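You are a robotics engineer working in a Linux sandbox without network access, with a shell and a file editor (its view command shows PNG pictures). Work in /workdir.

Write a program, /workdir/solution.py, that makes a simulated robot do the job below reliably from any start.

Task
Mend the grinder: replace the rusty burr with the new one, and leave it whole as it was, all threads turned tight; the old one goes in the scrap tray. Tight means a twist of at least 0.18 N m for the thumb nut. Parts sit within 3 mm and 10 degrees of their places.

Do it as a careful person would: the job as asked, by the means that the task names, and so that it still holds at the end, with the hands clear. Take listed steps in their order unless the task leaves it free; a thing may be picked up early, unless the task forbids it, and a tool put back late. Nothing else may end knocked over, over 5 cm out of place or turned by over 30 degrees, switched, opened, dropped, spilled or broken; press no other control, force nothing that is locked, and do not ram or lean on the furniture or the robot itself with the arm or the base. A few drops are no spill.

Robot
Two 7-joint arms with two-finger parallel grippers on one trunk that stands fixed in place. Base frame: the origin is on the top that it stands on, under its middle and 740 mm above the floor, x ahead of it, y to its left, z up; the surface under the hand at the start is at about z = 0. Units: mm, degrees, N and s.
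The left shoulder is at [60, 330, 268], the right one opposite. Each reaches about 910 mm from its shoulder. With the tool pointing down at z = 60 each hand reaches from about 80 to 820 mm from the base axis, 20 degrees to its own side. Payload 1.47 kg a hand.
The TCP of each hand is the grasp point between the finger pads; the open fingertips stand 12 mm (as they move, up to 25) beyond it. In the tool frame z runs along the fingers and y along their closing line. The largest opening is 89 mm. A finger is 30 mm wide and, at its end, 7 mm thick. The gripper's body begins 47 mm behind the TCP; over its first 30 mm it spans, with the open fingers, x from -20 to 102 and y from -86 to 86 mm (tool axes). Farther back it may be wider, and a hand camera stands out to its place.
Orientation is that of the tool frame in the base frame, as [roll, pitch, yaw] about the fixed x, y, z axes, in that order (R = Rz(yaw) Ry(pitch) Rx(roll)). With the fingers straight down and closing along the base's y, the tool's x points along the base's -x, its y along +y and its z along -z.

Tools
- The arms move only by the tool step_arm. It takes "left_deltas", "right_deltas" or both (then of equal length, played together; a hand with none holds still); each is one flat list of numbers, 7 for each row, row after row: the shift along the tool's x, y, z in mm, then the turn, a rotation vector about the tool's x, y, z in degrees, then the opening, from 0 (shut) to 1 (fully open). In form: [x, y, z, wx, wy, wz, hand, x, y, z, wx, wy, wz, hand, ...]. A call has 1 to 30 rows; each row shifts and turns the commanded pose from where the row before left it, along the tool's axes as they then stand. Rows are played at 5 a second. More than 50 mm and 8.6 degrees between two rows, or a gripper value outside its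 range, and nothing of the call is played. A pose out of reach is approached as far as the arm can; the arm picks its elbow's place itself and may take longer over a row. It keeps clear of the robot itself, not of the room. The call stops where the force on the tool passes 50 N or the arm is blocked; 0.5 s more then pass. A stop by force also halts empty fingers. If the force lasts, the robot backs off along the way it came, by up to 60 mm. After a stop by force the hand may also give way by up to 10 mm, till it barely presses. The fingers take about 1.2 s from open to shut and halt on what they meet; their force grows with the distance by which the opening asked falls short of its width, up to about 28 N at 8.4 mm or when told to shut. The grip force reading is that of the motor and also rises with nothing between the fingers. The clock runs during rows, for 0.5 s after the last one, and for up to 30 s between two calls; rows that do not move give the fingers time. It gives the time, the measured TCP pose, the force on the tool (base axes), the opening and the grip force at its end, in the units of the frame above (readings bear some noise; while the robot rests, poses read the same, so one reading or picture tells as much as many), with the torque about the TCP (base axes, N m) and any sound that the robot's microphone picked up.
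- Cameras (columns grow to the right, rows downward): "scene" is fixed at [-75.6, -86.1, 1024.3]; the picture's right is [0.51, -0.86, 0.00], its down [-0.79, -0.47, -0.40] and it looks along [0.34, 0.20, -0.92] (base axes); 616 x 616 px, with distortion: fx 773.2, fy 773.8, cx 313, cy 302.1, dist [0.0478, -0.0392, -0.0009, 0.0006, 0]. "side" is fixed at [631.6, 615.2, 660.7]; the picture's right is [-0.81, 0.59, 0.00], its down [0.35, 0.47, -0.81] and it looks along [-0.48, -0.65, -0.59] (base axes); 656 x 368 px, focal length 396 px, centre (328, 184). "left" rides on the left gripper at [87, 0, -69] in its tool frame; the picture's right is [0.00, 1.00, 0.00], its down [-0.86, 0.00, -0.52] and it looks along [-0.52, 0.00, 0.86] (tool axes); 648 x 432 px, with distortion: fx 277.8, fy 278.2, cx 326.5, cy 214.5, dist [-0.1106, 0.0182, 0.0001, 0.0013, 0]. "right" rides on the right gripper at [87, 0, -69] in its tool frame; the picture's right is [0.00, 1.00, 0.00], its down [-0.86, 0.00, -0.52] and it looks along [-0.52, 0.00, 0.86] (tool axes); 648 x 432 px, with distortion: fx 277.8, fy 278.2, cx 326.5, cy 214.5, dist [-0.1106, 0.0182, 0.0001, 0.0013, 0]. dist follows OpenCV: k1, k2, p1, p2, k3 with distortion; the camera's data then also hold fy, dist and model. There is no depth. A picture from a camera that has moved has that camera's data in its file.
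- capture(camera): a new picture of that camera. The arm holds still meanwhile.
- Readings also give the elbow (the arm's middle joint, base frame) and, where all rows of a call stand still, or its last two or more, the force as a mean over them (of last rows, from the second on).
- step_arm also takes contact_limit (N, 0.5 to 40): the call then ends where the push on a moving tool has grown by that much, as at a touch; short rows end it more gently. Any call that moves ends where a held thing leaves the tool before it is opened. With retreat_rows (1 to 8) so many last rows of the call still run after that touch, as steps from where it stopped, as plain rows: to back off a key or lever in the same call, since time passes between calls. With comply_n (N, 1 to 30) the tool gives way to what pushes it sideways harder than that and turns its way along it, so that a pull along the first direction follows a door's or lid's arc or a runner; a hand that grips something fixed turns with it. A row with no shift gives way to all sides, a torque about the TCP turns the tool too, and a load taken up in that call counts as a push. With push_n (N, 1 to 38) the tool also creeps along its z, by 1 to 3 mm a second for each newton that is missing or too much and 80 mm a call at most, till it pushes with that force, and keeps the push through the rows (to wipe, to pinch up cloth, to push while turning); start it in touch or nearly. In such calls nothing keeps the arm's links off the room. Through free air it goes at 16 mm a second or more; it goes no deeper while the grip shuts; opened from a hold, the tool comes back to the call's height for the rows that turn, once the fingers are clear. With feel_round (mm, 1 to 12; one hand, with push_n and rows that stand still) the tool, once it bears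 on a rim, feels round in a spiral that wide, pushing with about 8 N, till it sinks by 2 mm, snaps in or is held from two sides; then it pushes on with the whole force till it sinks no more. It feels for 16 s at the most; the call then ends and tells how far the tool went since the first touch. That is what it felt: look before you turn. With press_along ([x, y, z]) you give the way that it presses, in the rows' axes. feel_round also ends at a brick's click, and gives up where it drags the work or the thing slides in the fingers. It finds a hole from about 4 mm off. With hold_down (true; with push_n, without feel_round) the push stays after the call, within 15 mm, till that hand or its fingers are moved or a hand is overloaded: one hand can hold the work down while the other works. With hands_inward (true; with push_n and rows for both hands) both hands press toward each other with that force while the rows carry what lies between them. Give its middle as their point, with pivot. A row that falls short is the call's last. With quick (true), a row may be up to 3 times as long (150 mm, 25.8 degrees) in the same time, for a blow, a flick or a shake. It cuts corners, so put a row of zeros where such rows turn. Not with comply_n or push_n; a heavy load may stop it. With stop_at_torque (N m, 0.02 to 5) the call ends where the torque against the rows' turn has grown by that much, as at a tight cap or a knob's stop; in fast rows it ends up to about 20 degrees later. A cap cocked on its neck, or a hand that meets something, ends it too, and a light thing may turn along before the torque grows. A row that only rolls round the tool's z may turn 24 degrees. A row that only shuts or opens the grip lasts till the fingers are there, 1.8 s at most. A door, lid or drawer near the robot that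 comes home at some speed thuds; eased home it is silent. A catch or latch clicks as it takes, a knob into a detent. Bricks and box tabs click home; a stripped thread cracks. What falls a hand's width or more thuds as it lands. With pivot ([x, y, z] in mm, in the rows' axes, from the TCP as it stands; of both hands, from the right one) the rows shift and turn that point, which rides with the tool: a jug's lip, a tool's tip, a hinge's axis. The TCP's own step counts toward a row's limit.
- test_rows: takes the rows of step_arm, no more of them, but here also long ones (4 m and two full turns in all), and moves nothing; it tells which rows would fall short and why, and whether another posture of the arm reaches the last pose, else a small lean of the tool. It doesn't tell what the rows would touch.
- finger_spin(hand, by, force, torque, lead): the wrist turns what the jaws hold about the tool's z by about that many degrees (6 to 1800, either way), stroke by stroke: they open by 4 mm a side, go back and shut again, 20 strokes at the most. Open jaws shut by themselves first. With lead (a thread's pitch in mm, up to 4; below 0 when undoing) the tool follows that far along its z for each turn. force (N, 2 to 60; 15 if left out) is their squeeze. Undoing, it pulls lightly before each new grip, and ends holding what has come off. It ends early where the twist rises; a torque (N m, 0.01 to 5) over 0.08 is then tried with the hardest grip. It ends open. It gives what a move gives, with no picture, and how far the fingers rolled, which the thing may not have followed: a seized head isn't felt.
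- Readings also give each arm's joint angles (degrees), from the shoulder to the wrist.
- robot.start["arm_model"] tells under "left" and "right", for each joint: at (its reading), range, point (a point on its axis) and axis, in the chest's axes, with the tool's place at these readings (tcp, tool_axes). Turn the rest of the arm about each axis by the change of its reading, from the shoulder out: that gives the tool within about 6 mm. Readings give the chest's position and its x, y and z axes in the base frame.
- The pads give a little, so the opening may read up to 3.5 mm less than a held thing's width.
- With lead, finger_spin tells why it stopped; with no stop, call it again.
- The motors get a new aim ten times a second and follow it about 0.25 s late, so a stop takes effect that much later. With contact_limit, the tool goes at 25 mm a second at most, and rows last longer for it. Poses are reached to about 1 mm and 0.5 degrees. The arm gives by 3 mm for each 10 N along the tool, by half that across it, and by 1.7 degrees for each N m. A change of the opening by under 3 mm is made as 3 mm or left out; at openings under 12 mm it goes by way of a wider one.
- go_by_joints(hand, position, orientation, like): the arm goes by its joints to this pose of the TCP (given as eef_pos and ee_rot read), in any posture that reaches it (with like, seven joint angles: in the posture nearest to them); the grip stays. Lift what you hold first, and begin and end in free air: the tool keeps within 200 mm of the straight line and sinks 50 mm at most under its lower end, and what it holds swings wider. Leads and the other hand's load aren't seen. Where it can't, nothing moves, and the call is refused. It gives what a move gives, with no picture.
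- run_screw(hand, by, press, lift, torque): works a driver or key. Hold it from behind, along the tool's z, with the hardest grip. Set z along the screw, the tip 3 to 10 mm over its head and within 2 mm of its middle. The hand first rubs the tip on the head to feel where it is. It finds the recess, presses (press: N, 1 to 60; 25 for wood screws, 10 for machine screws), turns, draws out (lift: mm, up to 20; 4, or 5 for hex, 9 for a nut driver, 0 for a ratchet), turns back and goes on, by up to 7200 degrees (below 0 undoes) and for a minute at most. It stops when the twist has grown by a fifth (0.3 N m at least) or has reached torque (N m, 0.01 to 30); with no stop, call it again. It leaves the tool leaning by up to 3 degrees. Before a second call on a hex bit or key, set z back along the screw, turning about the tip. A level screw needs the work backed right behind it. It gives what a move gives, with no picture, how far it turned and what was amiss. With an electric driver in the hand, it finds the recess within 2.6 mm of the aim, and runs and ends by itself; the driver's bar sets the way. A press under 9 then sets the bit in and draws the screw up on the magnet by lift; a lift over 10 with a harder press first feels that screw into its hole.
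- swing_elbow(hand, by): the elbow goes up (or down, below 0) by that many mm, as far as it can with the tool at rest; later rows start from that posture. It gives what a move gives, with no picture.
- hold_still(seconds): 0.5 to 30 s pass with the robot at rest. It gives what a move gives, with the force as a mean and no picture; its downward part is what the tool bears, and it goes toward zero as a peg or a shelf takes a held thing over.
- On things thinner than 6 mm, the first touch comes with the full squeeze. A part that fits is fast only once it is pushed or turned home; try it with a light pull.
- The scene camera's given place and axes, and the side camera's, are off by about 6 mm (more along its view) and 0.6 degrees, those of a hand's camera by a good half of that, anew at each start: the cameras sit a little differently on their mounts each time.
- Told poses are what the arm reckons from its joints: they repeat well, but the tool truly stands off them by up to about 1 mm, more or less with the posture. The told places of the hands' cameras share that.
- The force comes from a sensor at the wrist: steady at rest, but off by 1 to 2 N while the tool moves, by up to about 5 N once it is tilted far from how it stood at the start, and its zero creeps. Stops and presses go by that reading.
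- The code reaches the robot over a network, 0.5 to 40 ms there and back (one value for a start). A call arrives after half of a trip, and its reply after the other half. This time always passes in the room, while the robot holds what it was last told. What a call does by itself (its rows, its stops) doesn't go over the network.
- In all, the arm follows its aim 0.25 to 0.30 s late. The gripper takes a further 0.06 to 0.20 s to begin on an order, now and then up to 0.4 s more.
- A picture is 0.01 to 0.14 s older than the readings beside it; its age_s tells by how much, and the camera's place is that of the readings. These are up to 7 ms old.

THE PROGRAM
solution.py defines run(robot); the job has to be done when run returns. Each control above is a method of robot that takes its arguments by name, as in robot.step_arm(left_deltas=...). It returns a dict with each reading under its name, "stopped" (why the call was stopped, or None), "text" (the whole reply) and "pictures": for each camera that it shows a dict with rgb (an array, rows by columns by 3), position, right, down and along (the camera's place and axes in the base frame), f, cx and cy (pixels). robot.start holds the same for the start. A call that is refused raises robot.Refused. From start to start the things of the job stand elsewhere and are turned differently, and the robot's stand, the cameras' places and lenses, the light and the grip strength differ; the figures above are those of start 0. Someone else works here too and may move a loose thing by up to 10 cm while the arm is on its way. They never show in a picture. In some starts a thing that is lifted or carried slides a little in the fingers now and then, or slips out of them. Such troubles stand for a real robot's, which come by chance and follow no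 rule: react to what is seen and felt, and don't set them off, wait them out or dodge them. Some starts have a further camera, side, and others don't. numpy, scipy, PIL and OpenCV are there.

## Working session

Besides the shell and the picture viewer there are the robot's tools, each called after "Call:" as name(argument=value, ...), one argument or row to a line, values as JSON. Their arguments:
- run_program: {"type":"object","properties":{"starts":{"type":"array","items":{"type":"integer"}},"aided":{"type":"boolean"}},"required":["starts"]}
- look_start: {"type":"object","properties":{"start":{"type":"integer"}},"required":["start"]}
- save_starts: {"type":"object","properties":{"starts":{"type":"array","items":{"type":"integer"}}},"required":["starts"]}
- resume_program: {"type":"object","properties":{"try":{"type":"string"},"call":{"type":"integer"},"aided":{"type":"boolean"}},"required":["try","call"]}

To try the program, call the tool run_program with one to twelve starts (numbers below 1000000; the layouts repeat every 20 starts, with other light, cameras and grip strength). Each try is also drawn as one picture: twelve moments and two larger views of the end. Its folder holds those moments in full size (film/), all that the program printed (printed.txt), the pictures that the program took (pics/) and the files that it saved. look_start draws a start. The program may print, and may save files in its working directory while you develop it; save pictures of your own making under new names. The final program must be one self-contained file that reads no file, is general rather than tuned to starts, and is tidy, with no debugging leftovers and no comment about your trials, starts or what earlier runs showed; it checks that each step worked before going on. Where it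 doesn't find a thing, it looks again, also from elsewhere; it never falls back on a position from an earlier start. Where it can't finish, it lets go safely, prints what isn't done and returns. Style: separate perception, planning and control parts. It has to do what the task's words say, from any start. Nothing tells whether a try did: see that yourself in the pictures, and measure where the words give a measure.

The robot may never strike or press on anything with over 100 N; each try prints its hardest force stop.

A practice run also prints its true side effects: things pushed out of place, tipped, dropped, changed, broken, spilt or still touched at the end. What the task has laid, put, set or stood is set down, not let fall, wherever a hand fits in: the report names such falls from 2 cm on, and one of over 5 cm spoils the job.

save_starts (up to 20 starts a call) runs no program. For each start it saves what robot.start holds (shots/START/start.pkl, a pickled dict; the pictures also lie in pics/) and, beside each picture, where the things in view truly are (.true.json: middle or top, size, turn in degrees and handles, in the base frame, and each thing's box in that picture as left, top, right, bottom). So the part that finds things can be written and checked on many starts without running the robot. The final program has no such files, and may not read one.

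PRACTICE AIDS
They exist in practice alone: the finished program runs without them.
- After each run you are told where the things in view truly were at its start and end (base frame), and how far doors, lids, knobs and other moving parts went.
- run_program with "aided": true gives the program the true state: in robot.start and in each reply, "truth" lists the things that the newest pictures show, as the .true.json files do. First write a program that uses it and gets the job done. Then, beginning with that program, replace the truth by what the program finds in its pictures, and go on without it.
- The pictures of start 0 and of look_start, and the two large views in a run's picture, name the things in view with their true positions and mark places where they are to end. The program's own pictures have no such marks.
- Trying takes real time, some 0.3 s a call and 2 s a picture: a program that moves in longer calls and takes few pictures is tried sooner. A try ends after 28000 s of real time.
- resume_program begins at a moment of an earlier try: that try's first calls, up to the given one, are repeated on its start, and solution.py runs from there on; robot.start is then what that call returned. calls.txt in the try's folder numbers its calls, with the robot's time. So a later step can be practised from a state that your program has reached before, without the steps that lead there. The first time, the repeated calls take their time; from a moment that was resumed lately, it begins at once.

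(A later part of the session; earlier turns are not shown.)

```bash
cd /workdir && cat src/n1.py
```

```text
# ---------------------------------------------------------------------------- planning

DOWN = np.diag([-1.0, 1.0, -1.0])
REACH = (180, 700)  # from the shoulder
MAX_TWIST, MAX_LEAN = 160, 58
STANDOFF = 45  # how far before a grasp the hand stops to look


def pointing_down(at, yaw):
    return frame(at, turn(UP, yaw) @ DOWN)


def swing(start, end):
    """The rotation vector that takes one direction to another by the shortest way."""
    return unit(np.cross(start, end)) * math.degrees(math.acos(np.clip(start @ end, -1, 1)))


def yaw_of(tool):
    return bearing(turn(swing(tool[:3, 2], -UP), 1.0) @ -tool[:3, 0])


def lean_of(tool):
    return 180 - tilt_of(tool)


def backed(tool, distance=STANDOFF):
    return tool @ frame(-distance * UP)


def between(start, end, shift=45.0, angle=8.0):
    """Poses along the straight way after start, in steps no longer than these."""
    motion = end[:3, 3] - start[:3, 3]
    rotation = Rotation.from_matrix(start[:3, :3].T @ end[:3, :3]).as_rotvec(degrees=True)
    count = math.ceil(max(norm(motion) / shift, norm(rotation) / angle, 1))
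    return [frame(start[:3, 3] + motion * k / count, start[:3, :3] @ turn(rotation, k / count)) for k in range(1, count + 1)]


class Terrain:
    """The heights of everything on the table but one part, widened by a margin."""

    CELL = 2.5

    def __init__(self, world, margin, but=None, least=0):
        self.heights = np.maximum(swell(world.heights(self.CELL, but), margin / self.CELL), least)

    def rise(self, poses, points):
        """How far each pose has to be raised for its points to be clear; below 0 if they are so."""
        poses = np.float32(poses)
        placed = np.float32(points) @ poses[:, :3, :3].transpose(0, 2, 1) + poses[:, None, :3, 3]
        return (self.heights[World.index(placed, self.CELL, self.heights.shape)] - placed[..., 2]).max(1)


class Stance:
    """Tool poses as one arm sees them: radius and bearing from its shoulder, twist of the wrist, and lean."""

    def __init__(self, shoulder):
        self.shoulder = np.array([shoulder[0], shoulder[1], 0.0])
        self.side = 1 if shoulder[1] > 0 else -1

    def strain(self, tool):
        """How far the wrist is from the twist round which it has the most room: its camera away from the other arm."""
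        return abs(self.twist(tool) - 60 * self.side)

    def aloft(self, radius, inward, twist=0):
        """A pose high over the table, at an angle inward from straight ahead of the shoulder."""
        return self.twisted(self.shoulder + radius * heading(-self.side * inward) + 400 * UP, twist)

    def radius(self, point):
        return norm((point - self.shoulder)[..., :2], axis=-1)

    def twist(self, tool):
        return wrap(yaw_of(tool) - bearing(tool[:3, 3] - self.shoulder) - 180)

    def twisted(self, at, twist):
        return pointing_down(at, twist + bearing(at - self.shoulder) + 180)

    def within(self, tool):
        return REACH[0] <= self.radius(backed(tool, 125)[:3, 3]) <= REACH[1] and abs(self.twist(tool)) <= MAX_TWIST

    def encode(self, tool):
        at = tool[:3, 3]
        return np.array([self.radius(at), bearing(at - self.shoulder), self.twist(tool), *swing(-UP, tool[:3, 2])[:2]])

    def decode(self, code):
        tool = self.twisted(self.shoulder + code[0] * heading(code[1]), code[2])
        return frame(tool[:3, 3], turn([*code[3:], 0], 1.0) @ tool[:3, :3])

    def tracks(self, start, goal):
        """Level ways from start to goal that turn the tool on the way, first, last, or in mid reach."""
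        a, b = self.encode(start), self.encode(goal)
        middle = [440, 0.4 * (a[1] + b[1])]
        for stops in ([], [[*a[:2], *b[2:]]], [[*b[:2], *a[2:]]], [[*middle, a[2], 0, 0], [*middle, b[2], 0, 0]]):
            codes, track = np.array([a, *stops, b]), [self.decode(a)]
            for p, q in zip(codes, codes[1:]):
                count = 1 + int(max(gap(self.decode(p), self.decode(q)) / 36, norm([(q - p)[1:3].sum(), *(q - p)[3:]]) / 7.8))
                track += [self.decode(p + (q - p) * k / count) for k in range(1, count + 1)]
            yield track

    def routes(self, start, goal, points, terrain, low):
        """Ways over the terrain: as low as is safe, or else level with the higher end."""
        ends = start[2, 3], goal[2, 3]
        for track in self.tracks(start, goal):
            need = ndimage.maximum_filter1d(terrain.rise(track, points), 3) + (12 if low else 25)
            need = np.maximum(need, min(ends) if low else max(ends))
            need[[0, -1]] = np.maximum(need[[0, -1]], ends)
            heights = np.minimum(np.maximum.accumulate(need), np.maximum.accumulate(need[::-1])[::-1])
            if gap(start, goal) < 8 and len(track) < 3:
                stops = [start, goal]
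            else:
                stops = [start] + [shifted(pose, z * UP) for pose, z in zip(track, heights)] + [goal]
            yield [pose for a, b in zip(stops, stops[1:]) if abs(a - b).max() > 1e-3 for pose in between(a, b, angle=8.4)]


@dataclass
class Grasp:
    hold: np.ndarray  # the tool in the part's frame
    width: float

    @property
    def opening(self):
        return round(self.width + 17)

    def load(self, part):
        """Points all over the hand and the part in it, in the tool frame."""
        return np.vstack([hand_points(self.opening), apply(inv(self.hold), part.shape.skin[:300])])


def working_grasps(part):
    step = {0: 45, 90: 90, 360: 180}[part.period]
    return [Grasp(pointing_down(part.grip * UP, yaw), part.width) for yaw in range(0, 360, step)]


@lru_cache(maxsize=None)
def leaning_grasps(part):
    """Grasps across the part's necks from all sides, except where the hand would meet the part elsewhere."""
    grasps = []
    for (middle, width), yaw, pitch in product(part.necks, range(0, 360, 15), range(-176, 181, 8)):
        hold = backed(frame(middle, turn(UP, yaw) @ turn(LEFT, pitch) @ DOWN), FINGERTIP - 7)
        x, y, z = apply(inv(hold), part.shape.skin[:800]).T
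        beside = (abs(x) < 16) & (abs(y) > width / 2 + 1.5) & (abs(y) < width / 2 + 32) & (z < FINGERTIP + 1)
        if not beside.any() and z.min() > -40:
            grasps.append(Grasp(hold, width))
    return grasps


def poise(part, grasp):
    """How the grasp can set the part down: (0, tool) upright or (1, tool) lying, with its middle over the origin."""
    back = -grasp.hold[:3, 2]
    side = unit(back * (1, 1, 0))
    rests = [(0, UP, spare) for spare in np.linspace(0, part.topple, 3)]
    for roll, pitch in part.rests[:2 if part.period == 360 else 1] if part is not LID else ():
        up = (turn(LEFT, pitch) @ turn(AHEAD, roll))[2]
        rests += [(1, up if roll else up[2] * UP + norm(up[:2]) * side, spare) for spare in (0, 15)]
    for stage, up, spare in rests:
        towards = swing(up, back)
        up = turn(unit(towards), min(spare, norm(towards))) @ up
        pose = frame(axes=turn(swing(up, UP), 1.0))
        pose[:3, 3] = -apply(pose, part.shape.middle) * (1, 1, 0) - UP * (apply(pose, part.shape.skin[:3000])[:, 2].min() - 0.5)
        tool = pose @ grasp.hold
        hand = apply(tool, hand_points(grasp.opening))
        dip = max(0, np.max(np.where(hand_points(grasp.opening)[:, 2] > -30, 1, 10) - hand[:, 2]))
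        if lean_of(tool) <= MAX_LEAN and dip <= 6:
            return stage, shifted(tool, dip * UP)
    return None


@dataclass
class Plan:
    grasp: Grasp
    goal: str
    route: list  # to the standoff before the grasp


class Planner:
    """Chooses grasps, places and routes for one arm; reaches tells whether the arm can follow a path."""

    def __init__(self, world, stance, reaches):
        self.world, self.stance, self.reaches = world, stance, reaches

    def route(self, start, goal, part=None, grasp=None, before=(), after=()):
        """A path between two tool poses that the arm can follow between two other paths, or None."""
        terrain = Terrain(self.world, 22, but=part, least=LOOSE_HEIGHT)
        points = grasp.load(part) if grasp else hand_points(OPENING)
        for low in (True,) if grasp else (False, True):
            for path in self.stance.routes(start, goal, points, terrain, low):
                if self.reaches([*before, *path, *after]):
                    return path
        return None

    def viewpoints(self, start, point, height, earlier=()):
        """Tool poses above the point, those first that see it freely and from a new side."""
        outward = unit((point - self.stance.shoulder) * (1, 1, 0))
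        radius, grinder = self.stance.radius(point), self.world.poses.get(BODY)
        at = point + height * UP + outward * (np.clip(radius, 260, 640) - radius)
        tools = [self.stance.twisted(at + shift, twist) for twist in range(-150, 151, 25)
                 for shift in (0 * UP, -70 * outward if radius > 330 else 70 * outward)]
        rises = np.maximum(Terrain(self.world, 15).rise(tools, hand_points(OPENING)) + 20, 0)
        rated = []
        for tool, rise in zip(tools, rises):
            tool = shifted(tool, rise * UP)
            apart = min([100] + [abs(wrap(yaw_of(tool) - yaw_of(other))) for other in earlier])
            hidden = grinder is not None and point[2] < 70 and self.world.grinder().shape.hides(
                apply(inv(grinder), point[None]), apply(inv(grinder) @ tool, np.array([87, 0, -69])))[0]
            turning = abs(self.stance.twist(tool) - self.stance.twist(start))
            rated.append((turning / 5 - apart + rise / 2 + 200 * hidden + 0.6 * norm((tool[:3, 3] - at)[:2]), tool))
        return [tool for _, tool in sorted(rated, key=lambda r: r[0])]

    def spots(self, part, grasp, start):
        """Tool poses that set the part down on free table, the best first."""
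        stage, tool = poise(part, grasp)
        heights, grinder = self.world.heights(5, but=part), self.world.poses[BODY][:3, 3]
        room, headroom = (5 * cv2.distanceTransform(np.uint8(heights < level), cv2.DIST_L2, 5) for level in (1, 100))
        places = self.world.places(grinder, 480, 20)
        cells = World.index(places, 5, room.shape)
        wants = [abs(self.stance.radius(places * (1, side, 1)) - 440) - 130 for side in (1, -1)]  # within reach of both arms
        wants += [160 - places[:, 0], 100 - headroom[cells], 2 * (45 + part.shape.size / 3 - room[cells])]
        if not self.world.over_grinder(part, self.world.poses[part]) and tilt_of(self.world.poses[part]) < 10:
            wants.append(80 - norm((places - self.world.poses[part][:3, 3])[:, :2], axis=1))
        cost = norm(places - grinder, axis=1) + norm((places - start[:3, 3])[:, :2], axis=1) / 4 + 5 * np.maximum(wants, 0).sum(0)
        options = [(cost[k], frame(places[k], turn(UP, yaw)) @ tool) for k in np.argsort(cost)[:120] for yaw in range(0, 360, 30)]
        options = [(cost, pose) for cost, pose in options if self.stance.within(pose)]
        if not options:
            return []
        poses = np.array([pose for _, pose in options])
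        outline = apply(inv(grasp.hold), part.shape.skin[:100]) @ poses[:, :3, :3].transpose(0, 2, 1) + poses[:, None, :3, 3]
        cramped = np.maximum(45 - room[World.index(outline, 5, room.shape)].min(1), 0)
        rises = [Terrain(self.world, margin, but=part).rise(poses, grasp.load(part)) for margin in (10, 30)]
        twists = np.array([self.stance.twist(pose) for pose in poses])
        costs = (np.array([cost for cost, _ in options]) + 10 * cramped + 100 * (rises[1] > 1)
                 + abs(twists - self.stance.twist(start)) / 5 + np.maximum(abs(twists) - 110, 0))
        return self.varied(poses[k] for k in np.argsort(costs) if rises[0][k] <= 1)

    @staticmethod
    def varied(tools):
        chosen = []
        for tool in islice(tools, 600):
            if all(gap(tool, other) > 90 or abs(wrap(yaw_of(tool) - yaw_of(other))) > 50 for other in chosen):
                chosen.append(tool)
        return chosen

    def tray_spots(self, part, grasp, start):
        tray, tool = self.world.poses[TRAY], poise(part, grasp)[1]
        offsets = np.array(list(product((0, -15, 15, -30, 30), (0, -15, 15), [TRAY_FLOOR])))
        tools = [tray @ frame(offset, turn(UP, yaw)) @ tool for offset in offsets for yaw in range(0, 360, 30)]
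        rises = Terrain(self.world, 8, but=part).rise(tools, grasp.load(part))
        tools = [tool for tool, rise in zip(tools, rises) if rise <= 2 and self.stance.within(tool)]
        return self.varied(sorted(tools, key=lambda t: gap(t @ inv(grasp.hold), tray) + abs(self.stance.twist(t) - self.stance.twist(start)) / 8))

    def seats(self, part, grasp, start):
        """Tool poses that seat the part in the grinder; the lid, if it can, as it was."""
        yaws = range(0, 360, part.period or 45)
        tools = [(self.world.seat(part) @ frame(axes=turn(UP, yaw)) @ grasp.hold, yaw) for yaw in yaws]
        costs = [abs(self.stance.twist(tool) - self.stance.twist(start)) + 2 * max(0, abs(self.stance.twist(tool)) - 110)
                 + 400 * (part is LID and yaw != 0) + 5 * (part is NUT) * self.stance.strain(tool) for tool, yaw in tools]
        return [tools[k][0] for k in np.argsort(costs) if self.stance.within(tools[k][0])]

    def delivery(self, part, grasp, goal, start, before=(), tries=8):
        """The path that carries the part to just above its goal, and the tool pose there; or None."""
        targets = {'aside': self.spots, 'tray': self.tray_spots, 'seat': self.seats}[goal](part, grasp, start)
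        for target in targets[:tries]:
            above = shifted(target, UP * (SPINDLE_TIP + 12 - part.seat if goal == 'seat' else LOOSE_HEIGHT + 12))
            path = self.route(start, above, part, grasp, before, [target])
            if path is not None:
                return path, target
        return None

    def clear_grasps(self, part, grasps):
        """Those grasps that the hand has room for, raised a little off the table if need be, with a cost for lack of room."""
        pose, result = self.world.poses[part], []
        tight, roomy = Terrain(self.world, 2.5, but=part), Terrain(self.world, 15, but=part)
        for grasp in grasps:
            tool, points = pose @ grasp.hold, hand_points(grasp.opening)
            if lean_of(tool) > MAX_LEAN or not self.stance.within(tool):
                continue
            rise = tight.rise([tool, backed(tool, 15), backed(tool, 30), backed(tool)], points).max()
            rise = max(0, rise + 1.5, tight.rise([tool], points[points[:, 2] < -30])[0] + 8)
            if rise <= 5:
                tool = shifted(tool, rise * UP)
                result.append((60 * (roomy.rise([tool], points)[0] > 0) + 5 * rise, Grasp(inv(pose) @ tool, grasp.width)))
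        return result

    def first_feasible(self, part, options, start, tries):
        """The cheapest of the options (cost, grasp, goal) that the arm can both take and deliver."""
        tried = []
        for _, grasp, goal in sorted(options, key=lambda option: option[0]):
            tool = self.world.poses[part] @ grasp.hold
            if len(tried) >= tries or any(len(between(tool, other, 30, 14)) == 1 for other in tried):
                continue
            tried.append(tool)
            route = self.route(start, backed(tool), after=[tool])
            if route is not None and self.delivery(part, grasp, goal, tool, [*route, tool], tries=4):
                return Plan(grasp, goal, route)
        return None

    def plan(self, part, goal, start):
        """Takes the part to its goal if one grasp can, else to a better pose on free table."""
        pose, twist = self.world.poses[part], self.stance.twist
        options = []
        if tilt_of(pose) < 10:
            for cost, grasp in self.clear_grasps(part, working_grasps(part)):
                cost += abs(twist(pose @ grasp.hold) - twist(start)) / 4 + max(0, abs(twist(pose @ grasp.hold)) - 110)
                if part is LID and goal == 'seat':
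                    cost += max(0, abs(twist(self.world.seat(part) @ grasp.hold)) - 130) * 10
                if part is NUT and self.world.on_spindle(pose):
                    cost += self.stance.strain(pose @ grasp.hold)
                options.append((cost, grasp, goal))
        plan = self.first_feasible(part, options, start, 8)
        if plan:
            return plan
        options = []
        for cost, grasp in self.clear_grasps(part, leaning_grasps(part)):
            if ending := poise(part, grasp):
                stage, tool = ending
                leans = lean_of(pose @ grasp.hold), lean_of(tool)
                cost += max(leans) + sum(leans) / 4 + 2 * tilt_of(tool @ inv(grasp.hold)) * (stage == 0)
                cost += 2 * abs(90 - math.degrees(math.acos((pose @ grasp.hold)[2, 1])))
                options.append((cost + 300 * stage * (goal != 'tray'), grasp, 'tray' if goal == 'tray' else 'aside'))
        return self.first_feasible(part, options, start, 30)
```

```bash
cd /workdir && cat src/c1.py
```

```text
# ---------------------------------------------------------------------------- control

class Mishap(Exception):
    """A step went wrong in a way that a new attempt may mend."""


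class Stuck(Exception):
    """The job cannot be finished."""


class Arm:
    """One arm: keeps track of its commanded pose and turns paths into rows."""

    def __init__(self, robot, side):
        self.robot, self.side = robot, side
        self.stance = Stance(robot.start['arm_model'][side]['point'][0])
        self.mount, self.calibrated = Mount((3, 3, 6, 0.3, 0.3, 0.3)), False
        self.opening, self.held_width = FULL_OPENING, None
        self.note(robot.start)
        self.aim = self.pose

    def note(self, reply):
        def reading(name):
            return np.array(reply[f'{self.side}_{name}'], float)

        self.pose = frame(reading('eef_pos'), Rotation.from_euler('xyz', reading('ee_rot'), degrees=True).as_matrix())
        self.width, self.force, self.torque = float(reading('grip_width')), reading('wrist_force'), reading('ft_torque')
        return reply

    def rows(self, path):
        rows = []
        for a, b in zip([self.aim, *path], path):
            step = inv(a) @ b
            rows += [*step[:3, 3], *Rotation.from_matrix(step[:3, :3]).as_rotvec(degrees=True), self.opening / FULL_OPENING]
        return {f'{self.side}_deltas': [round(float(value), 4) for value in rows]}

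    def reaches(self, path):
        if not path:
            return True
        stride = math.ceil(len(path) / 30)
        try:
            return not re.search(r'\(row \d+:', self.robot.test_rows(**self.rows(path[::-stride][::-1]))['text'])
        except self.robot.Refused:
            return False

    def follow(self, path, **limits):
        """Plays the path. Tells whether it ran to its end, rather than to one of the limits asked for."""
        for first in range(0, len(path), 30):
            piece = path[first:first + 30]
            reply = self.note(self.robot.step_arm(**self.rows(piece), **limits))
            why = reply['stopped'] or ('out of reach' if 'out of reach' in reply['text'] else '')
            if "row's line" in why:
                self.aim = shifted(piece[-1], UP * (self.pose[2, 3] - piece[-1][2, 3]))
            else:
                self.aim = self.pose if why or 'push_n' in limits else piece[-1]
            if self.held_width and (self.width < self.held_width - 5 or 'left the tool' in why):
                self.held_width = None
                raise Mishap('it slipped from the fingers')
            if why and 'asked' not in why and 'push_n' not in limits:
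                raise Mishap(f'the arm was stopped ({why})')
            if why:
                return False
        return True

    def line(self, goal, shift=45.0, **limits):
        return self.follow(between(self.aim, goal, shift), **limits)

    def level(self, height, shift=45.0, **limits):
        return self.line(shifted(self.aim, UP * (height - self.aim[2, 3])), shift, **limits)

    def settle(self, goal):
        """Brings the measured pose to the goal, in free air."""
        for _ in range(3):
            if gap(self.pose, goal) < 0.5 and abs(self.pose - goal).max() < 1.5 and len(between(self.pose, goal, 2, 0.8)) == 1:
                break
            self.aim = self.pose
            self.line(goal)
        self.aim = goal

    def roll(self, angle, rise=0.0, step=24.0, **limits):
        """Turns about the tool's z: clockwise from above for angles over 0."""
        count = math.ceil(abs(angle) / step - 1e-6)
        return self.follow([shifted(self.aim @ frame(axes=turn(UP, angle * k / count)), UP * rise * k / count)
                            for k in range(1, count + 1)], **limits)

    def press(self, force, feel):
        self.follow([self.aim] * 2, push_n=force, feel_round=feel)

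    def open(self, opening=OPENING):
        self.held_width = None
        if opening != self.opening:
            self.opening = opening
            self.follow([self.aim])

    def close(self, width):
        self.opening = 0
        self.follow([self.aim])
        if not width - 4.5 < self.width < width + 5:
            raise Mishap(f'the fingers closed to {self.width:.0f} mm instead of {width:.0f}')
        self.held_width = self.width

    def picture(self):
        shot = self.robot.capture(camera=self.side)['pictures'][self.side]
        return Picture(shot, self.mount, self.pose, self.width)

    def go_aside(self, idle):
        """Goes high up on its own side; an idle arm also turns its shoulder away from the work."""
        side = self.stance.side
        goal = self.stance.twisted(np.array([370, 560 * side, 400.0]), 0)
        like = [85 * side, -45, -70 * side, 100, -40 * side, 110, 0] if idle else [36 * side, -10, 0, 100, 0, 100, 0]
        try:
            self.note(self.robot.go_by_joints(hand=self.side, position=goal[:3, 3].tolist(), like=like,
                                              orientation=[180, 0, float(wrap(yaw_of(goal) + 180))]))
        except self.robot.Refused:
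            return False
        self.aim = goal if gap(self.pose, goal) < 5 else self.pose
        return gap(self.pose, goal) < 30


class Job:
    TIGHT = 0.3  # N m, with a margin for the torque sensor
    SURE = 0.46  # the rating from which several views are believed

    def __init__(self, robot):
        self.arm, self.idle = Arm(robot, 'right'), Arm(robot, 'left')
        self.robot, self.world = robot, World([self.arm.stance.shoulder, self.idle.stance.shoulder, 0 * UP])
        self.main = self.arm  # the other one only fetches what is out of its reach
        self.scene_mount = Mount((6, 6, 10, 0.6, 0.6, 0.6))
        self.held = None  # the part in the fingers and its grasp
        self.last_seen = {}

    @property
    def planner(self):
        return Planner(self.world, self.arm.stance, self.arm.reaches)

    # ---- looking

    def scene(self):
        return Picture(self.robot.capture(camera='scene')['pictures']['scene'], self.scene_mount)

    def travel(self, goals):
        """Takes the empty hand to the first of the poses that it can reach."""
        for goal in goals:
            path = self.planner.route(self.arm.aim, goal)
            if path is not None:
                self.arm.follow(path)
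                return True
        return False

    def look_at(self, point, height, count=1):
        """Pictures of the point from as many sides."""
        pictures, earlier = [], []
        for _ in range(count):
            if self.travel(self.planner.viewpoints(self.arm.aim, point, height, earlier)[:12]):
                earlier.append(self.arm.aim)
                pictures.append(self.arm.picture())
        return pictures

    def survey(self):
        """Pictures of the whole table: from high above several parts of it, and by the scene camera."""
        stance = self.arm.stance
        for radius, inward, twist in ((430, 50, 0), (560, 72, 0), (430, 50, 120), (430, 20, -120), (380, -10, 0)):
            if self.travel([stance.aloft(radius, inward, twist), stance.aloft(radius, inward, twist / 2)]):
                picture = self.arm.picture()
                self.world.carve(picture)
                yield picture
        yield self.scene()

    def get_ready(self):
        world, arms = self.world, (self.arm, self.idle)
        if not all([arm.go_aside(idle=arm is self.idle) for arm in arms[::-1]]):
            self.idle.go_aside(idle=True)
        self.arm.open()
        scene = self.scene()
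        world.carve(scene)
        self.find_grinder(scene)
        if min(arms, key=lambda arm: abs(arm.stance.radius(world.poses[BODY][:3, 3]) - 450)) is not self.arm:
            self.swap_arms()
        self.main = self.arm
        pictures = [scene, *islice(self.survey(), 1), *self.calibrate()]
        fit(world.grinder().shape, world.poses[BODY], [(scene, scene.hidden())], [0.01] * 6, 20, self.scene_mount)
        leaflet = find_leaflet([(picture, picture.hidden(world.things())) for picture in pictures])
        if leaflet is not None:
            world.poses[LEAFLET] = leaflet
        for part in (TRAY, NEW_BURR):
            rating, pose = world.agreed(part, pictures)
            if rating > self.SURE:
                world.poses[part] = pose
        for picture in pictures[1:]:
            world.carve(picture)

    def find_grinder(self, scene):
        whole = grinder_with(COVER)
        places = grid(np.arange(60, 640, 8), np.arange(-560, 560, 8), [0]).reshape(-1, 3)
        for picture in chain([scene], self.survey()):
            for rating, pose in search(whole, picture, picture.hidden(), places, resting_poses(whole))[:1]:
                if rating > 0.45:
                    self.world.poses[BODY] = pose
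                    self.world.poses.update({part: self.world.seat(part) for part in (OLD_BURR, *COVER)})
                    self.world.carve(picture)
                    return
        raise Stuck('the grinder is not to be seen')

    def calibrate(self):
        """Finds the hand camera's true mount, and the grinder's exact pose, from views all round it."""
        world, whole = self.world, self.world.grinder()
        self.arm.calibrated = True
        pictures = self.look_at(world.poses[BODY][:3, 3] + 100 * UP, 150, 4)
        if len(pictures) < 2:
            raise Mishap('the hand cannot get above the grinder')
        views, pose = [(picture, picture.hidden()) for picture in pictures], world.poses[BODY]
        first = self.arm is self.main
        if first:
            places = grid(*[np.arange(-48, 49, 4)] * 2, [0]).reshape(-1, 3)
            found = [sighting for view in views[:2] for sighting in search(whole, *view, places, [pose])]
            pose = max(found + [(0, pose)], key=lambda s: s[0])[1]
        for start in (10, 3):
            pose = fit(whole.shape, pose, views, np.array([10, 10, 0.01, 0.01, 0.01, 5]) * (1 if first else 0.05), start, self.arm.mount)
        if np.mean([Evidence(*view, 1).judge(whole.shape, pose) for view in views]) < 0.4:
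            raise Mishap('the grinder does not look as expected from close by')
        if first:
            world.place_grinder(pose)
        return pictures

    def swap_arms(self):
        self.arm.open()
        if not (self.travel([self.arm.stance.aloft(400, 0)]) and self.arm.go_aside(idle=True)):
            raise Stuck('the arm cannot make way for the other')
        self.arm, self.idle = self.idle, self.arm
        self.arm.go_aside(idle=False)
        self.arm.open()

    def examine(self, part, guess):
        """Looks closely at a guess from several sides, and notes the part's pose if it is there."""
        middle = apply(guess, part.shape.middle)
        pictures = self.look_at(middle, 70 + part.shape.size / 2, 3)
        guesses = [pose for picture in pictures for _, pose in self.world.sightings(part, picture, middle, 45)[:3]]
        if guesses:
            rating, pose = self.world.reconcile(part, pictures, guesses)
            if not part.period and tilt_of(pose) < 10:
                pose = frame(pose[:3, 3], turn(UP, bearing(self.last_seen[part][:, 0])))
            if rating > self.SURE:
                self.world.poses[part] = pose
        return part in self.world.poses

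    def find(self, part):
        """Looks for the part round where it last was, then all over the table."""
        world = self.world
        near = self.last_seen.get(part, world.poses[BODY])
        point = near[:3, 3] * (1, 1, 0)
        if gap(near, world.poses[BODY]) < 60:
            point = point + 100 * UP
        rejected, on_spindle = [], (0, None)
        for count, picture in enumerate(chain(self.look_at(point, 260 - point[2]), self.survey())):
            if count == 0 and point[2] and part.seat:
                on_spindle = world.sighting_on_spindle(part, picture)
                if on_spindle[0] > 0.42:
                    break
            for rating, pose in world.sightings(part, picture, point, 250 if count == 0 else 600)[:2]:
                if rating > 0.45 and all(gap(pose, other) > 30 for other in rejected):
                    if self.examine(part, pose):
                        return
                    rejected.append(pose)
        if on_spindle[0] < 0.15:
            raise Mishap('it is not to be seen')
        world.poses[part] = on_spindle[1]

    def forget(self, part, near=None):
        pose = self.world.poses.pop(part, None)
        if near is not None or pose is not None:
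            self.last_seen[part] = pose if near is None else near

    # ---- taking and putting

    def pick(self, part, plan):
        """Looks at the part from the standoff, again if it is still moving, and grasps it."""
        world, arm, grasp = self.world, self.arm, plan.grasp
        arm.follow(plan.route)
        arm.open(grasp.opening)
        if not world.on_spindle(world.poses[part]):
            picture = arm.picture()
            believed, pose = world.poses[part], world.confirm(part, picture)
            world.follow_moves(picture, but=part)
            if pose is None:
                raise Mishap('it is not where it was')
            world.poses[part] = pose
            if gap(pose, believed) > 4 or not same_pose(part, pose, believed, 8, 8) or len(between(pose, believed, 45, 10)) > 1:
                return False
        tool = world.poses[part] @ grasp.hold
        arm.line(backed(tool, 30))
        arm.settle(backed(tool, 30))
        if not arm.line(tool, 5, contact_limit=6) and norm((arm.pose - tool)[:3, 3]) > 4:
            raise Mishap('the fingers met something')
        arm.close(grasp.width)
        off = (inv(tool) @ arm.pose)[0, 3]
        self.held = part, Grasp(grasp.hold @ frame(off * AHEAD), grasp.width)
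        return True

    def held_pose(self):
        return self.arm.pose @ inv(self.held[1].hold)

    def lift_off_spindle(self):
        rise = SPINDLE_TIP + 12 - self.held_pose()[2, 3]
        if rise > 0 and not self.arm.level(self.arm.aim[2, 3] + rise, 8, contact_limit=20):
            raise Mishap('it catches on the spindle')

    def carry(self, goal):
        part, grasp = self.held
        delivery = self.planner.delivery(part, grasp, goal, self.arm.aim)
        if delivery is None:
            raise Mishap('there is no way to its place')
        self.arm.follow(delivery[0])
        return delivery[1]

    def let_go(self, target, retreat=STANDOFF):
        part, grasp = self.held
        self.arm.open(grasp.opening)
        self.held, self.world.poses[part] = None, target @ inv(grasp.hold)
        self.arm.line(backed(self.arm.aim, retreat), 15)
        self.arm.open()

    def lower(self, goal):
        """Carries the held part to its goal and lowers it till it touches down. Gives the tool's pose there."""
        (part, _), arm, world = self.held, self.arm, self.world
        for _ in range(5):
            target = self.carry(goal)
            world.poses[part] = self.held_pose()
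            if world.follow_moves(arm.picture(), but=part):
                continue
            if arm.level(target[2, 3] + 14, 15, contact_limit=5):
                arm.level(target[2, 3] - 8, 2.5, contact_limit=3)
                return target
            if goal == 'aside':
                world.block(world.poses[part][:3, 3])
            arm.level(target[2, 3] + LOOSE_HEIGHT)
        raise Mishap('its place is not free')

    def set_down(self, goal):
        part, world = self.held[0], self.world
        self.let_go(self.lower(goal))
        world.poses[part] = settled(part, world.poses[part])
        picture = self.arm.picture()
        pose = world.confirm(part, picture)
        if pose is None or not same_pose(part, pose, world.poses[part], 15, 25):
            raise Mishap('it did not stay where it was set down')
        world.poses[part] = pose
        world.follow_moves(picture, but=part)

    def insert(self):
        """Lowers the held part over the spindle, feeling for the way where it catches."""
        (part, grasp), arm = self.held, self.arm
        target = self.carry('seat')
        arm.settle(arm.aim)
        for attempt in range(5):
            arm.level(target[2, 3] - 6, 4, contact_limit=5)
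            if arm.pose[2, 3] < target[2, 3] + 5.5:
                break
            if attempt % 2 and part.period:
                arm.follow([arm.aim @ frame(axes=turn(UP, a)) for a in (4, 8, 12, 4, -4, -8, -12, -4, 0)], push_n=4)
            else:
                arm.press(5, 3 + attempt / 2)
        else:
            self.lift_off_spindle()
            self.set_down('aside')
            raise Mishap('it did not go home')
        self.let_go(target, 250 - target[2, 3])
        self.world.poses[part] = self.world.seat(part)
        if part in COVER:
            rating, pose = self.world.sighting_on_spindle(part, arm.picture())
            if rating < 0.33 or pose[2, 3] > part.seat + 7:
                raise Mishap('it does not look seated')

    # ---- the thumb nut

    def stroke(self):
        """The twists between which the hand can turn above the spindle."""
        arm = self.arm
        at, limits = self.world.seat(NUT)[:3, 3] + NUT.grip * UP, []
        now = arm.stance.twist(arm.aim)
        for sign in (-1, 1):
            ends = [t for t in range(150 * sign, round(now), -10 * sign)
                    if arm.reaches([arm.stance.twisted(at, w) for w in np.linspace(now, t + 12 * sign, 24)])][:1]
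            limits.append(ends[0] if ends else now)
        span = (limits[1] - limits[0]) // 45 * 45
        if span < 45:
            raise Stuck('the wrist has no room to turn the nut')
        return limits[0], limits[0] + span

    def turn_to(self, twist):
        """Turns the hand about the spindle, and centres it there."""
        arm = self.arm
        arm.roll(arm.stance.twist(arm.aim) - twist)
        arm.settle(arm.stance.twisted(np.array([*self.world.poses[BODY][:2, 3], arm.aim[2, 3]]), twist))

    def on_thread(self):
        """Pulls lightly at the held nut."""
        height, force = self.arm.aim[2, 3], self.arm.force[2]
        self.arm.level(height + 4)
        caught = self.arm.force[2] < force - 3.5
        if caught:
            self.arm.level(height)
        return caught

    def unscrew(self):
        arm, (low, high) = self.arm, self.stroke()
        opening = self.held[1].opening - 5
        for _ in range(int(4000 / (high - low))):
            arm.open(opening)
            self.turn_to(low)
            arm.close(NUT.width)
            arm.roll(low - high, rise=(high - low) / 360 * PITCH)
            if not self.on_thread() and arm.level(arm.aim[2, 3] + 10, 3, contact_limit=7):
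                return
        raise Stuck('the thumb nut does not come off')

    def start_thread(self, low, high):
        """Feels the nut onto the spindle's tip and turns it till the thread has caught."""
        arm = self.arm
        for _ in range(4):
            self.turn_to(high)
            arm.level(SPINDLE_TIP + 4 + NUT.grip, 4, contact_limit=4)
            arm.press(6, 5)
            arm.level(arm.aim[2, 3] - 0.3)
            arm.roll(high - low, rise=(low - high) / 360 * PITCH, stop_at_torque=0.25)
            if self.on_thread():
                return
            arm.level(SPINDLE_TIP + 12 + NUT.grip)
        self.set_down('aside')
        raise Mishap('its thread did not catch')

    def tighten(self, low, zero):
        """One stroke, in small steps wherever the nut resists. Tells whether it is tight."""
        arm, careful = self.arm, 0
        while (room := arm.stance.twist(arm.aim) - low) > 3:
            if careful:
                arm.roll(3)
            elif arm.roll(room, rise=-room / 360 * PITCH, step=12, stop_at_torque=0.15):
                return False
            else:
                careful = 8
            twist = arm.torque[2] - zero
            if twist >= self.TIGHT:
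                return True
            careful = 8 if twist > 0.1 else careful - 1
        return False

    def screw_on(self):
        arm, opening = self.arm, self.held[1].opening - 5
        target = self.carry('seat')
        low, high = self.stroke()
        self.start_thread(low, high)
        for _ in range(int(4000 / (high - low))):
            arm.open(opening)
            arm.level(target[2, 3] + 1)
            self.turn_to(high)
            zero = arm.torque[2]
            arm.close(NUT.width)
            if self.tighten(low, zero):
                break
        else:
            self.let_go(target, 60)
            raise Stuck('the thumb nut does not get tight')
        self.let_go(target, 60)
        self.world.poses[NUT] = self.world.seat(NUT)

    # ---- the job

    def arrived(self, part, goal):
        pose = self.world.poses[part]
        return {'aside': not self.world.over_grinder(part, pose), 'tray': self.world.in_tray(part, pose), 'seat': False}[goal]

    def attempt(self, part, goal):
        """Takes one step towards getting the part to its goal. Tells whether it is there."""
        for thing in (part, TRAY) if goal == 'tray' else (part,):
            if thing not in self.world.poses:
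                self.find(thing)
        if self.arrived(part, goal):
            return True
        helping = self.arm is not self.main
        if not self.arm.calibrated:
            self.calibrate()
        plan = self.planner.plan(part, 'aside' if helping else goal, self.arm.aim)
        if plan is None:
            self.swap_arms()
            if helping:
                raise Mishap('neither hand can get at it')
            return False
        if not self.pick(part, plan):
            return False
        if self.world.on_spindle(self.world.poses[part]):
            if part is NUT:
                self.unscrew()
            self.lift_off_spindle()
        if plan.goal != 'seat':
            self.set_down(plan.goal)
            if helping:
                self.swap_arms()
            return self.arrived(part, goal)
        if part is NUT:
            self.screw_on()
        else:
            self.insert()
        return True

    def free_hand(self):
        """Sets down what is still held, opens the fingers and draws them clear."""
        arm = self.arm
        if arm.held_width and not self.world.on_spindle(self.held_pose()):
            with suppress(Mishap):
                self.set_down('aside')
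                return
        if arm.held_width:
            with suppress(Mishap):
                arm.level(FINGERTIP, 4, contact_limit=4)
        if self.held:
            self.forget(self.held[0], near=self.held_pose())
        self.held = None
        arm.open()
        if arm.reaches([backed(arm.aim, 30)]):
            arm.line(backed(arm.aim, 30), 10)

    def bring(self, part, goal):
        if self.arm is not self.main:
            self.swap_arms()
        for _ in range(14):
            try:
                if self.attempt(part, goal):
                    return
            except Mishap as mishap:
                print(f'{part.name}: {mishap}')
                if not self.held:
                    self.forget(part)
                self.free_hand()
        raise Stuck(f'the {part.name} cannot be brought to its place')

    def check_tray(self):
        """Makes sure that the rusty burr is still in the tray."""
        for picture in self.look_at(self.world.poses[TRAY][:3, 3], 170):
            self.world.follow_moves(picture, but=None)
            if self.world.confirm(OLD_BURR, picture) is None:
                self.forget(OLD_BURR)
        self.bring(OLD_BURR, 'tray')

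    def steps(self):
        return ([(f'take the {part.name} off', part, 'aside') for part in COVER[::-1]]
                + [('put the rusty burr in the scrap tray', OLD_BURR, 'tray')]
                + [(f'fit the {part.name}', part, 'seat') for part in (NEW_BURR, *COVER)])

    def run(self):
        steps = self.steps()
        try:
            self.get_ready()
            while steps:
                self.bring(*steps[0][1:])
                steps.pop(0)
            self.check_tray()
            print('Done: the new burr is in, the thumb nut is tight and the rusty burr is in the scrap tray.')
        except (Stuck, Mishap, self.robot.Refused) as trouble:
            print(f'Stopped: {trouble}. Not done: {"; ".join(step[0] for step in steps)}.')
        self.withdraw()

    def withdraw(self):
        try:
            self.free_hand()
            self.arm.level(max(330, self.arm.aim[2, 3]))
        except (Mishap, self.robot.Refused) as trouble:
            print(f'The hand could not be drawn clear: {trouble}.')


def run(robot):
    Job(robot).run()
```

```bash
cd /workdir && cat dev/tail.py dev/show.sh dev/v.py dev/build.sh dev/ed.py
```

```text
# ======== dev only
import pickle, time, traceback
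_log=open('log.txt','w'); _n=[0]; _T={}; _J=[None]
_NAMES={'thumb nut':NUT,'grinder crank':CRANK,'hopper lid':LID,'rusty burr':OLD_BURR,'new burr':NEW_BURR}
def L(*a): print('%6.1f'%_t[0],*a,file=_log,flush=True)
_t=[0.]
def P(p): return '[%.1f %.1f %.1f y%.0f t%.0f]'%(*p[:3,3],bearing(p[:,0]),tilt_of(p))
def Q(p): return '[%.1f %.1f %.1f y%.0f l%.0f]'%(*p[:3,3],yaw_of(p),lean_of(p))
def _s(v):
    if isinstance(v,np.ndarray): return P(v) if v.shape==(4,4) else str(v.round(1))
    if isinstance(v,Part): return v.name
    if isinstance(v,(float,np.floating)): return '%.2f'%v
    if isinstance(v,Plan): return 'Plan(%s hold%s n%d)'%(v.goal,Q(v.grasp.hold),len(v.route))
    if isinstance(v,(list,tuple)): return '('+' '.join(_s(x) for x in v[:3])+')'
    if isinstance(v,Picture): return 'pic%d'%getattr(v,'n',-1)
    return str(v)[:60]
def _trace(cls,name):
    f=getattr(cls,name)
    def g(self,*a,**k):
        t0=time.process_time()
        try: r=f(self,*a,**k)
        except Exception as e: L(name,*map(_s,a),'RAISED',repr(e)); raise
        L(name,*map(_s,a),'->',_s(r),'cpu%.1f'%(time.process_time()-t0)); return r
    setattr(cls,name,g)
for _c,_ns in ((World,'sightings sighting_on_spindle reconcile agreed place_grinder follow_moves block'),(Planner,'plan'),(Job,'find examine pick carry lower set_down insert stroke unscrew start_thread tighten on_thread calibrate spot swap_arms free_hand check_tray')):
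    for _m in _ns.split():
        if hasattr(_c,_m): _trace(_c,_m)
_judge=Evidence.judge; _lastj=[0]
def _j2(self,*a): _lastj[0]=_judge(self,*a); return _lastj[0]
Evidence.judge=_j2
_conf=World.confirm
def _c2(self,part,pic):
    b=self.poses[part]; r=_conf(self,part,pic); t=[_T.get(n) for n,p in _NAMES.items() if p is part]
    e='' if r is None or not t or not t[0] else 'true-seen %s yaw %s tilt %s'%((np.array(t[0]['centre'])-apply(r,part.shape.middle)).round(1),t[0]['yaw'],t[0]['tilt'])
    L('confirm',part.name,_s(pic),_s(b),'->',_s(r),'%.2f'%_lastj[0],e); return r
World.confirm=_c2
_follow=Arm.follow
def _f2(self,path,**k):
    try: return _follow(self,path,**k)
    finally: L('   f%d'%len(path),k or '',Q(self.pose),'err',(self.pose-path[-1])[:3,3].round(1) if path else '','F',self.force,'Tz',self.torque[2],'w',self.width,(_J[0].robot.last.get('stopped') or '')[:70],_J[0].robot.inhand(self))
Arm.follow=_f2
_pinit=Picture.__init__
def _p2(self,shot,mount,tool=None,opening=0):
    _pinit(self,shot,mount,tool,opening); _n[0]+=1; self.n=_n[0]
    if _J[0]: pickle.dump(dict(shot=shot,mount=mount.pose,tool=tool,opening=opening,truth=dict(_T),poses={p.name:v for p,v in _J[0].world.poses.items()},solid=np.packbits(_J[0].world.solid)),open('p%03d.pkl'%_n[0],'wb'))
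    L('picture',_n[0])
Picture.__init__=_p2
class _Robot:
    def __init__(s,r): s.r=r; s.start=r.start; s.Refused=r.Refused; s.last={}; s.tests=0; s.up(r.start)
    def up(s,rep):
        _t[0]=rep.get('t',_t[0])
        for t in rep.get('truth') or []: _T[t['name']]={**_T.get(t['name'],{}),**t}
        if 'heard' in rep.get('text',''): L('HEARD',re.findall('heard.*',rep['text']))
    def inhand(s,arm):
        j=_J[0]
        if not j.held or not _T: return ''
        part,g=j.held; t=[_T.get(n) for n,p in _NAMES.items() if p is part][0]
        return t and 'true-believed %s tilt %s yaw %s'%((np.array(t['centre'])-apply(arm.pose@inv(g.hold),part.shape.middle)).round(1),t['tilt'],t['yaw'])+(' crank %s %s'%(_T['grinder crank']['centre'],_T['grinder crank']['yaw']) if part is NUT else '')
    def __getattr__(s,n):
        def call(**k):
            rep=getattr(s.r,n)(**k); s.up(rep)
            if n=='test_rows':
                s.tests+=1; m=re.search(r'.{0,60}\(row \d+:.{0,110}',rep['text'])
                if m: L('      test:',m.group(0))
            else: s.last=rep
            if n=='go_by_joints': L(n,k['hand'],rep['stopped'])
            return rep
        return call
def run(robot):
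    t0=time.time(); r=_Robot(robot); j=_J[0]=Job(r)
    try: MAIN(j)
    except Exception: L(traceback.format_exc()); print(traceback.format_exc()[-900:])
    print('t %.0f real %.0f cpu %.0f pics %d tests %d'%(_t[0],time.time()-t0,time.process_time(),_n[0],r.tests))
def MAIN(j): j.run()
# show.sh RUNPREFIX [from-time] [to-time]: compact log
grep -v "test:\| 520 " /workdir/runs/$1*/log.txt | grep -v '   f' | grep -v 'on_thread\|picture\|follow_moves.*False\|tighten.*False\|go_by_joints.*None' | awk -v a=${2:-0} -v b=${3:-99999} '$1+0>=a && $1+0<=b' | sed 's/ cpu[0-9.]*//; s/-0\.0/0/g; s/\.0 / /g' | cut -c1-${W:-190}
# view dumped pictures with the believed poses: python dev/v.py RUNDIR n1 n2 ...
import sys; sys.path.insert(0,'/workdir/dev')
from lib import *
NAMES={p.name:p for p in (NUT,CRANK,LID,OLD_BURR,NEW_BURR,TRAY,BODY,LEAFLET)}
def lp(d,n):
    r=pickle.load(open('%s/p%03d.pkl'%(d,n),'rb')); m=Mount((3,3,6,.3,.3,.3)); m.pose=r['mount']
    p=Picture(r['shot'],m,r['tool'],r['opening']); p.r=r; p.name='         p%03d.pkl'%n
    w=World([(60,330,0),(60,-330,0),(0,0,0)]); w.poses={NAMES[k]:v for k,v in r['poses'].items()}; w.solid=np.unpackbits(r['solid'])[:w.solid.size].reshape(w.solid.shape).astype(bool)
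    return p,w
def draw(p,w):
    im=np.uint8(255*(p.rgb/255.)**.8).copy()
    for part,pose in w.things():
        P,T,W=part.shape.outline(apply(inv(pose),p.eye))
        for q in p.project(apply(pose,P)):
            if abs(q).max()<2000: cv2.circle(im,tuple(np.int32(q*16).tolist()),8,(0,255,0),-1,cv2.LINE_AA,4)
    cv2.putText(im,p.name[9:13],(3,14),0,.5,(255,255,0),1)
    return cv2.resize(im,(648,432)) if im.shape[:2]!=(432,648) else im
if __name__=='__main__':
    d=glob.glob('/workdir/runs/'+sys.argv[1]+'*')[0]
    sheet([draw(*lp(d,int(n))) for n in sys.argv[2:]],2,'/tmp/v.png')
def mapim(w,scale=1.0):
    h=w.heights(2.5); im=cv2.applyColorMap(np.uint8(np.clip(h/320,0,1)**.5*255),cv2.COLORMAP_TURBO)[...,::-1].copy(); im[h==0]=255
    im=np.ascontiguousarray(im[::-1,::-1])
    for x in range(0,800,100): cv2.line(im,(0,im.shape[0]-int((x+100)/2.5)),(8,im.shape[0]-int((x+100)/2.5)),(0,0,0),1)
    for y in range(-600,700,100): cv2.line(im,(im.shape[1]-int((y+700)/2.5),0),(im.shape[1]-int((y+700)/2.5),16 if y==0 else 8),(0,0,0),1)
    return cv2.resize(im,(648,432),interpolation=cv2.INTER_NEAREST)
cd /workdir; cat src/g1.py src/s1.py src/m1.py src/p1.py src/p2.py src/n1.py src/c1.py "$@" > solution.py; python -c "import solution" && wc -l solution.py
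def sub(f,a,b,n=1):
    p='/workdir/src/'+f+'.py'; s=open(p).read(); assert s.count(a)>=1,(f,a); open(p,'w').write(s.replace(a,b) if n==0 else s.replace(a,b,n))
def cut(f,a,b,new):
    p='/workdir/src/'+f+'.py'; s=open(p).read(); i=s.index(a); j=s.index(b,i+1) if b else len(s); open(p,'w').write(s[:i]+new+s[j:])
```

```bash
cd /workdir && bash dev/show.sh 027_start33 0 260 | head -70; cat dev/lib.py
```

```text
  28.8 place_grinder [219.6 70.1 0 y-90 t0] -> None
  28.8 calibrate -> (pic3 pic4 pic5)
  28.8 agreed scrap tray (pic1 pic2 pic3) -> (0.54 [265.5 -236.5 0 y89 t0])
  28.8 agreed new burr (pic1 pic2 pic3) -> (0.35 [686 -132.6 0 y49 t0])
  28.8 plan thumb nut aside [224.5 66.4 250 y117 t180] -> Plan(aside hold[0 0 27 y-90 l0] n17)
  55.1 pick thumb nut Plan(aside hold[0 0 27 y-90 l0] n17) -> True
  55.1 stroke -> (-150 120)
 144.8 unscrew -> None
 149.3 HEARD ['heard: thud']
 149.3 carry aside RAISED Mishap('it slipped from the fingers')
 149.3 lower aside RAISED Mishap('it slipped from the fingers')
 149.3 set_down aside RAISED Mishap('it slipped from the fingers')
 152.2 free_hand -> None
 153.9 sightings thumb nut pic7 [339.4 -49.5   0. ] 250 -> ((0.63 [336.3 -47.1 1 y0 t0]) (0.47 [508.3 -153.3 13.5 y36 t88]) (0.40 [339.5 -51.4 14.1 y-59 t91]))
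 164.2 sightings thumb nut pic8 [336.3 -47.1  10.8] 45 -> ((0.60 [336.4 -46 1 y0 t0]) (0.45 [340.2 -46.1 13.8 y-39 t90]) (0.44 [335.1 -47.5 13.8 y-130 t90]))
 164.2 sightings thumb nut pic9 [336.3 -47.1  10.8] 45 -> ((0.71 [336.3 -46.1 1 y0 t0]) (0.56 [335.1 -46 13.7 y2 t90]) (0.51 [335.5 -43.5 14 y141 t91]))
 164.2 sightings thumb nut pic10 [336.3 -47.1  10.8] 45 -> ((0.75 [336.3 -47.1 1 y0 t0]) (0.57 [335.3 -45.4 13.5 y-83 t89]) (0.52 [340 -47.5 14 y54 t90]))
 164.2 reconcile thumb nut (pic8 pic9 pic10) ([336.4 -46 1 y0 t0] [340.2 -46.1 13.8 y-39 t90] [335.1 -47.5 13.8 y-130 t90]) -> (0.69 [336.3 -46.2 1 y0 t0])
 164.2 examine thumb nut [336.3 -47.1 1 y0 t0] -> True
 164.2 find thumb nut -> None
 164.2 plan crank aside [336.3 -47.1 102.5 y-104 t180] -> Plan(aside hold[0 0 27 y0 l0] n29)
 178.4 pick crank Plan(aside hold[0 0 27 y0 l0] n29) -> True
 182.8 carry aside -> [359.6 190.7 27 y90 t180]
 187.9 lower aside -> [359.6 190.7 27 y90 t180]
 191.2 confirm crank pic12 [359.6 190.2 0 y-90 t0] -> None 0.31 
 191.2 set_down aside RAISED Mishap('it did not stay where it was set down')
 192.5 free_hand -> None
 194.1 sightings crank pic13 [359.6 190.2   0. ] 250 -> ((0.28 [504.8 170.6 9.9 y-13 t78]) (0.23 [422.7 143.4 10.1 y120 t85]) (0.20 [422.6 124.8 16.1 y115 t149]))
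 199 sightings crank pic14 [359.6 190.2   0. ] 600 -> ((0.57 [-102.7 -35 11.1 y-171 t86]) (0.54 [-50 17.1 11.8 y-179 t86]) (0.53 [-70 11.7 10.4 y176 t87]))
 213.8 examine crank [-102.7 -35 11.1 y-171 t86] RAISED Mishap('the arm was stopped (out of reach)')
 213.8 find crank RAISED Mishap('the arm was stopped (out of reach)')
 215 free_hand -> None
 219.3 sightings crank pic15 [359.6 190.2   0. ] 250 -> ((0.38 [360.1 190.5 0 y-90 t0]) (0.25 [465.5 241.5 10.8 y34 t85]) (0.20 [362 190.1 18.7 y-88 t150]))
 226.5 sightings crank pic16 [359.6 190.2   0. ] 600 -> ((0.55 [-101.7 -34.5 11.1 y-172 t86]) (0.54 [-57.5 18.3 11.3 y-179 t86]) (0.53 [-207.6 12.7 12.3 y4 t84]))
 241.6 examine crank [-101.7 -34.5 11.1 y-172 t86] RAISED Mishap('the arm was stopped (out of reach)')
 241.6 find crank RAISED Mishap('the arm was stopped (out of reach)')
 242.8 free_hand -> None
 246.8 sightings crank pic17 [359.6 190.2   0. ] 250 -> ((0.39 [360.4 190.4 0 y-90 t0]) (0.25 [534.8 142.1 11.3 y100 t85]) (0.23 [361 189.3 18.8 y-88 t150]))
 253.5 sightings crank pic18 [359.6 190.2   0. ] 600 -> ((0.57 [-102.6 -35.2 10.8 y-171 t86]) (0.51 [-208.4 12.1 12.3 y4 t85]) (0.50 [-51.1 12.6 11.8 y177 t88]))
import os
for _f in os.environ.get('SRC','g1 s1 m1 p1 p2 n1 c1').split(): exec(compile(open('/workdir/src/%s.py'%_f).read(),_f,'exec'))
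import pickle,glob,json,time,sys
from PIL import Image
PARTS={'nut':NUT,'crank':CRANK,'lid':LID,'old':OLD_BURR,'new':NEW_BURR,'tray':TRAY}
N={'nut':'thumb nut','crank':'grinder crank','lid':'hopper lid','old':'rusty burr','new':'new burr','tray':'scrap tray'}
def load(f,mounts=None):
    r=pickle.load(open(f,'rb')); k,p=list(r['pictures'].items())[0]; m=(mounts if mounts is not None else {}).setdefault(k,Mount((3,3,6,.3,.3,.3) if k!='scene' else (5,5,10,.6,.6,.6)))
    h=r.get('hand'); P=Picture(p,m,frame(h[1],h[2]),h[3]) if h and h[0]==k else Picture(p,m); P.rep=r; P.cam=k; P.name=f; return P
def overlay(pic,items,size=300,pad=1.3,text=''):
    uvs=[];ws=[]
    for shape,pose in items:
        P,T,W=shape.outline(apply(inv(pose),pic.eye)); uvs.append(pic.project(apply(pose,P))); ws.append(W)
    uv=np.vstack(uvs); W=np.concatenate(ws); c=(uv.max(0)+uv.min(0))/2; h=min((uv.max(0)-uv.min(0)).max()/2*pad+3,400); k=size/2/h
    A=np.array([[k,0,size/2-k*c[0]],[0,k,size/2-k*c[1]]],float); im=cv2.warpAffine(pic.rgb,A,(size,size),flags=cv2.INTER_CUBIC); im=np.uint8(255*(im/255.)**.8)
    for q,w in zip(uv*k+A[:,2],W): cv2.circle(im,tuple(np.int32(q*16).tolist()),14,(0,255,0) if w==1 else (0,200,255),-1,cv2.LINE_AA,4)
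    cv2.putText(im,getattr(pic,'name','')[9:-4]+' '+text,(3,12),0,.4,(255,255,0),1); return im
def sheet(ims,cols,out):
    ims=list(ims)+[np.zeros_like(ims[0])]*(-len(ims)%cols); Image.fromarray(np.vstack([np.hstack(ims[i:i+cols]) for i in range(0,len(ims),cols)])).save(out)
def true_pose(t,k): R=turn(UP,t['yaw']); return frame(np.array(t['centre'])-R@PARTS[k].shape.middle*[1,1,1],R) if k!='tray' else frame((*t['top'][:2],0),R)
def calib(d):
    M={}; cal=[load(f,M) for f in sorted(glob.glob(d+'/*cal.pkl'))]; G0=frame((*cal[0].rep['all']['thumb nut']['centre'][:2],0),turn(UP,-90)); W=grinder_with((LID,CRANK,NUT))
    V=[(p,p.hidden()) for p in cal]; G=fit(W.shape,shifted(G0,[4,-4,0]),V,(10,10,.01,.01,.01,5),10,cal[0].mount); G=fit(W.shape,G,V,(3,3,.01,.01,.01,2),3,cal[0].mount)
    sc=load(glob.glob(d+'/01_scene.pkl')[0],M); g=fit(W.shape,G,[(sc,sc.hidden())],[.01]*6,14,sc.mount)
    return M,G,G0
```

```bash
cd /workdir && python dev/v.py 027_start33 11 12 14 15; ls runs/027_start33*/ | head -30; du -sh runs; df -h . | tail -1
```

```text
calls.txt
film
film.png
log.txt
p001.pkl
p002.pkl
p003.pkl
p004.pkl
p005.pkl
p006.pkl
p007.pkl
p008.pkl
p009.pkl
p010.pkl
p011.pkl
p012.pkl
p013.pkl
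p014.pkl
p015.pkl
p016.pkl
p017.pkl
p018.pkl
p019.pkl
p020.pkl
p021.pkl
p022.pkl
p023.pkl
p024.pkl
p025.pkl
p026.pkl
1.8G	runs
/dev/vda        252G  3.3G   78G   5% /
```

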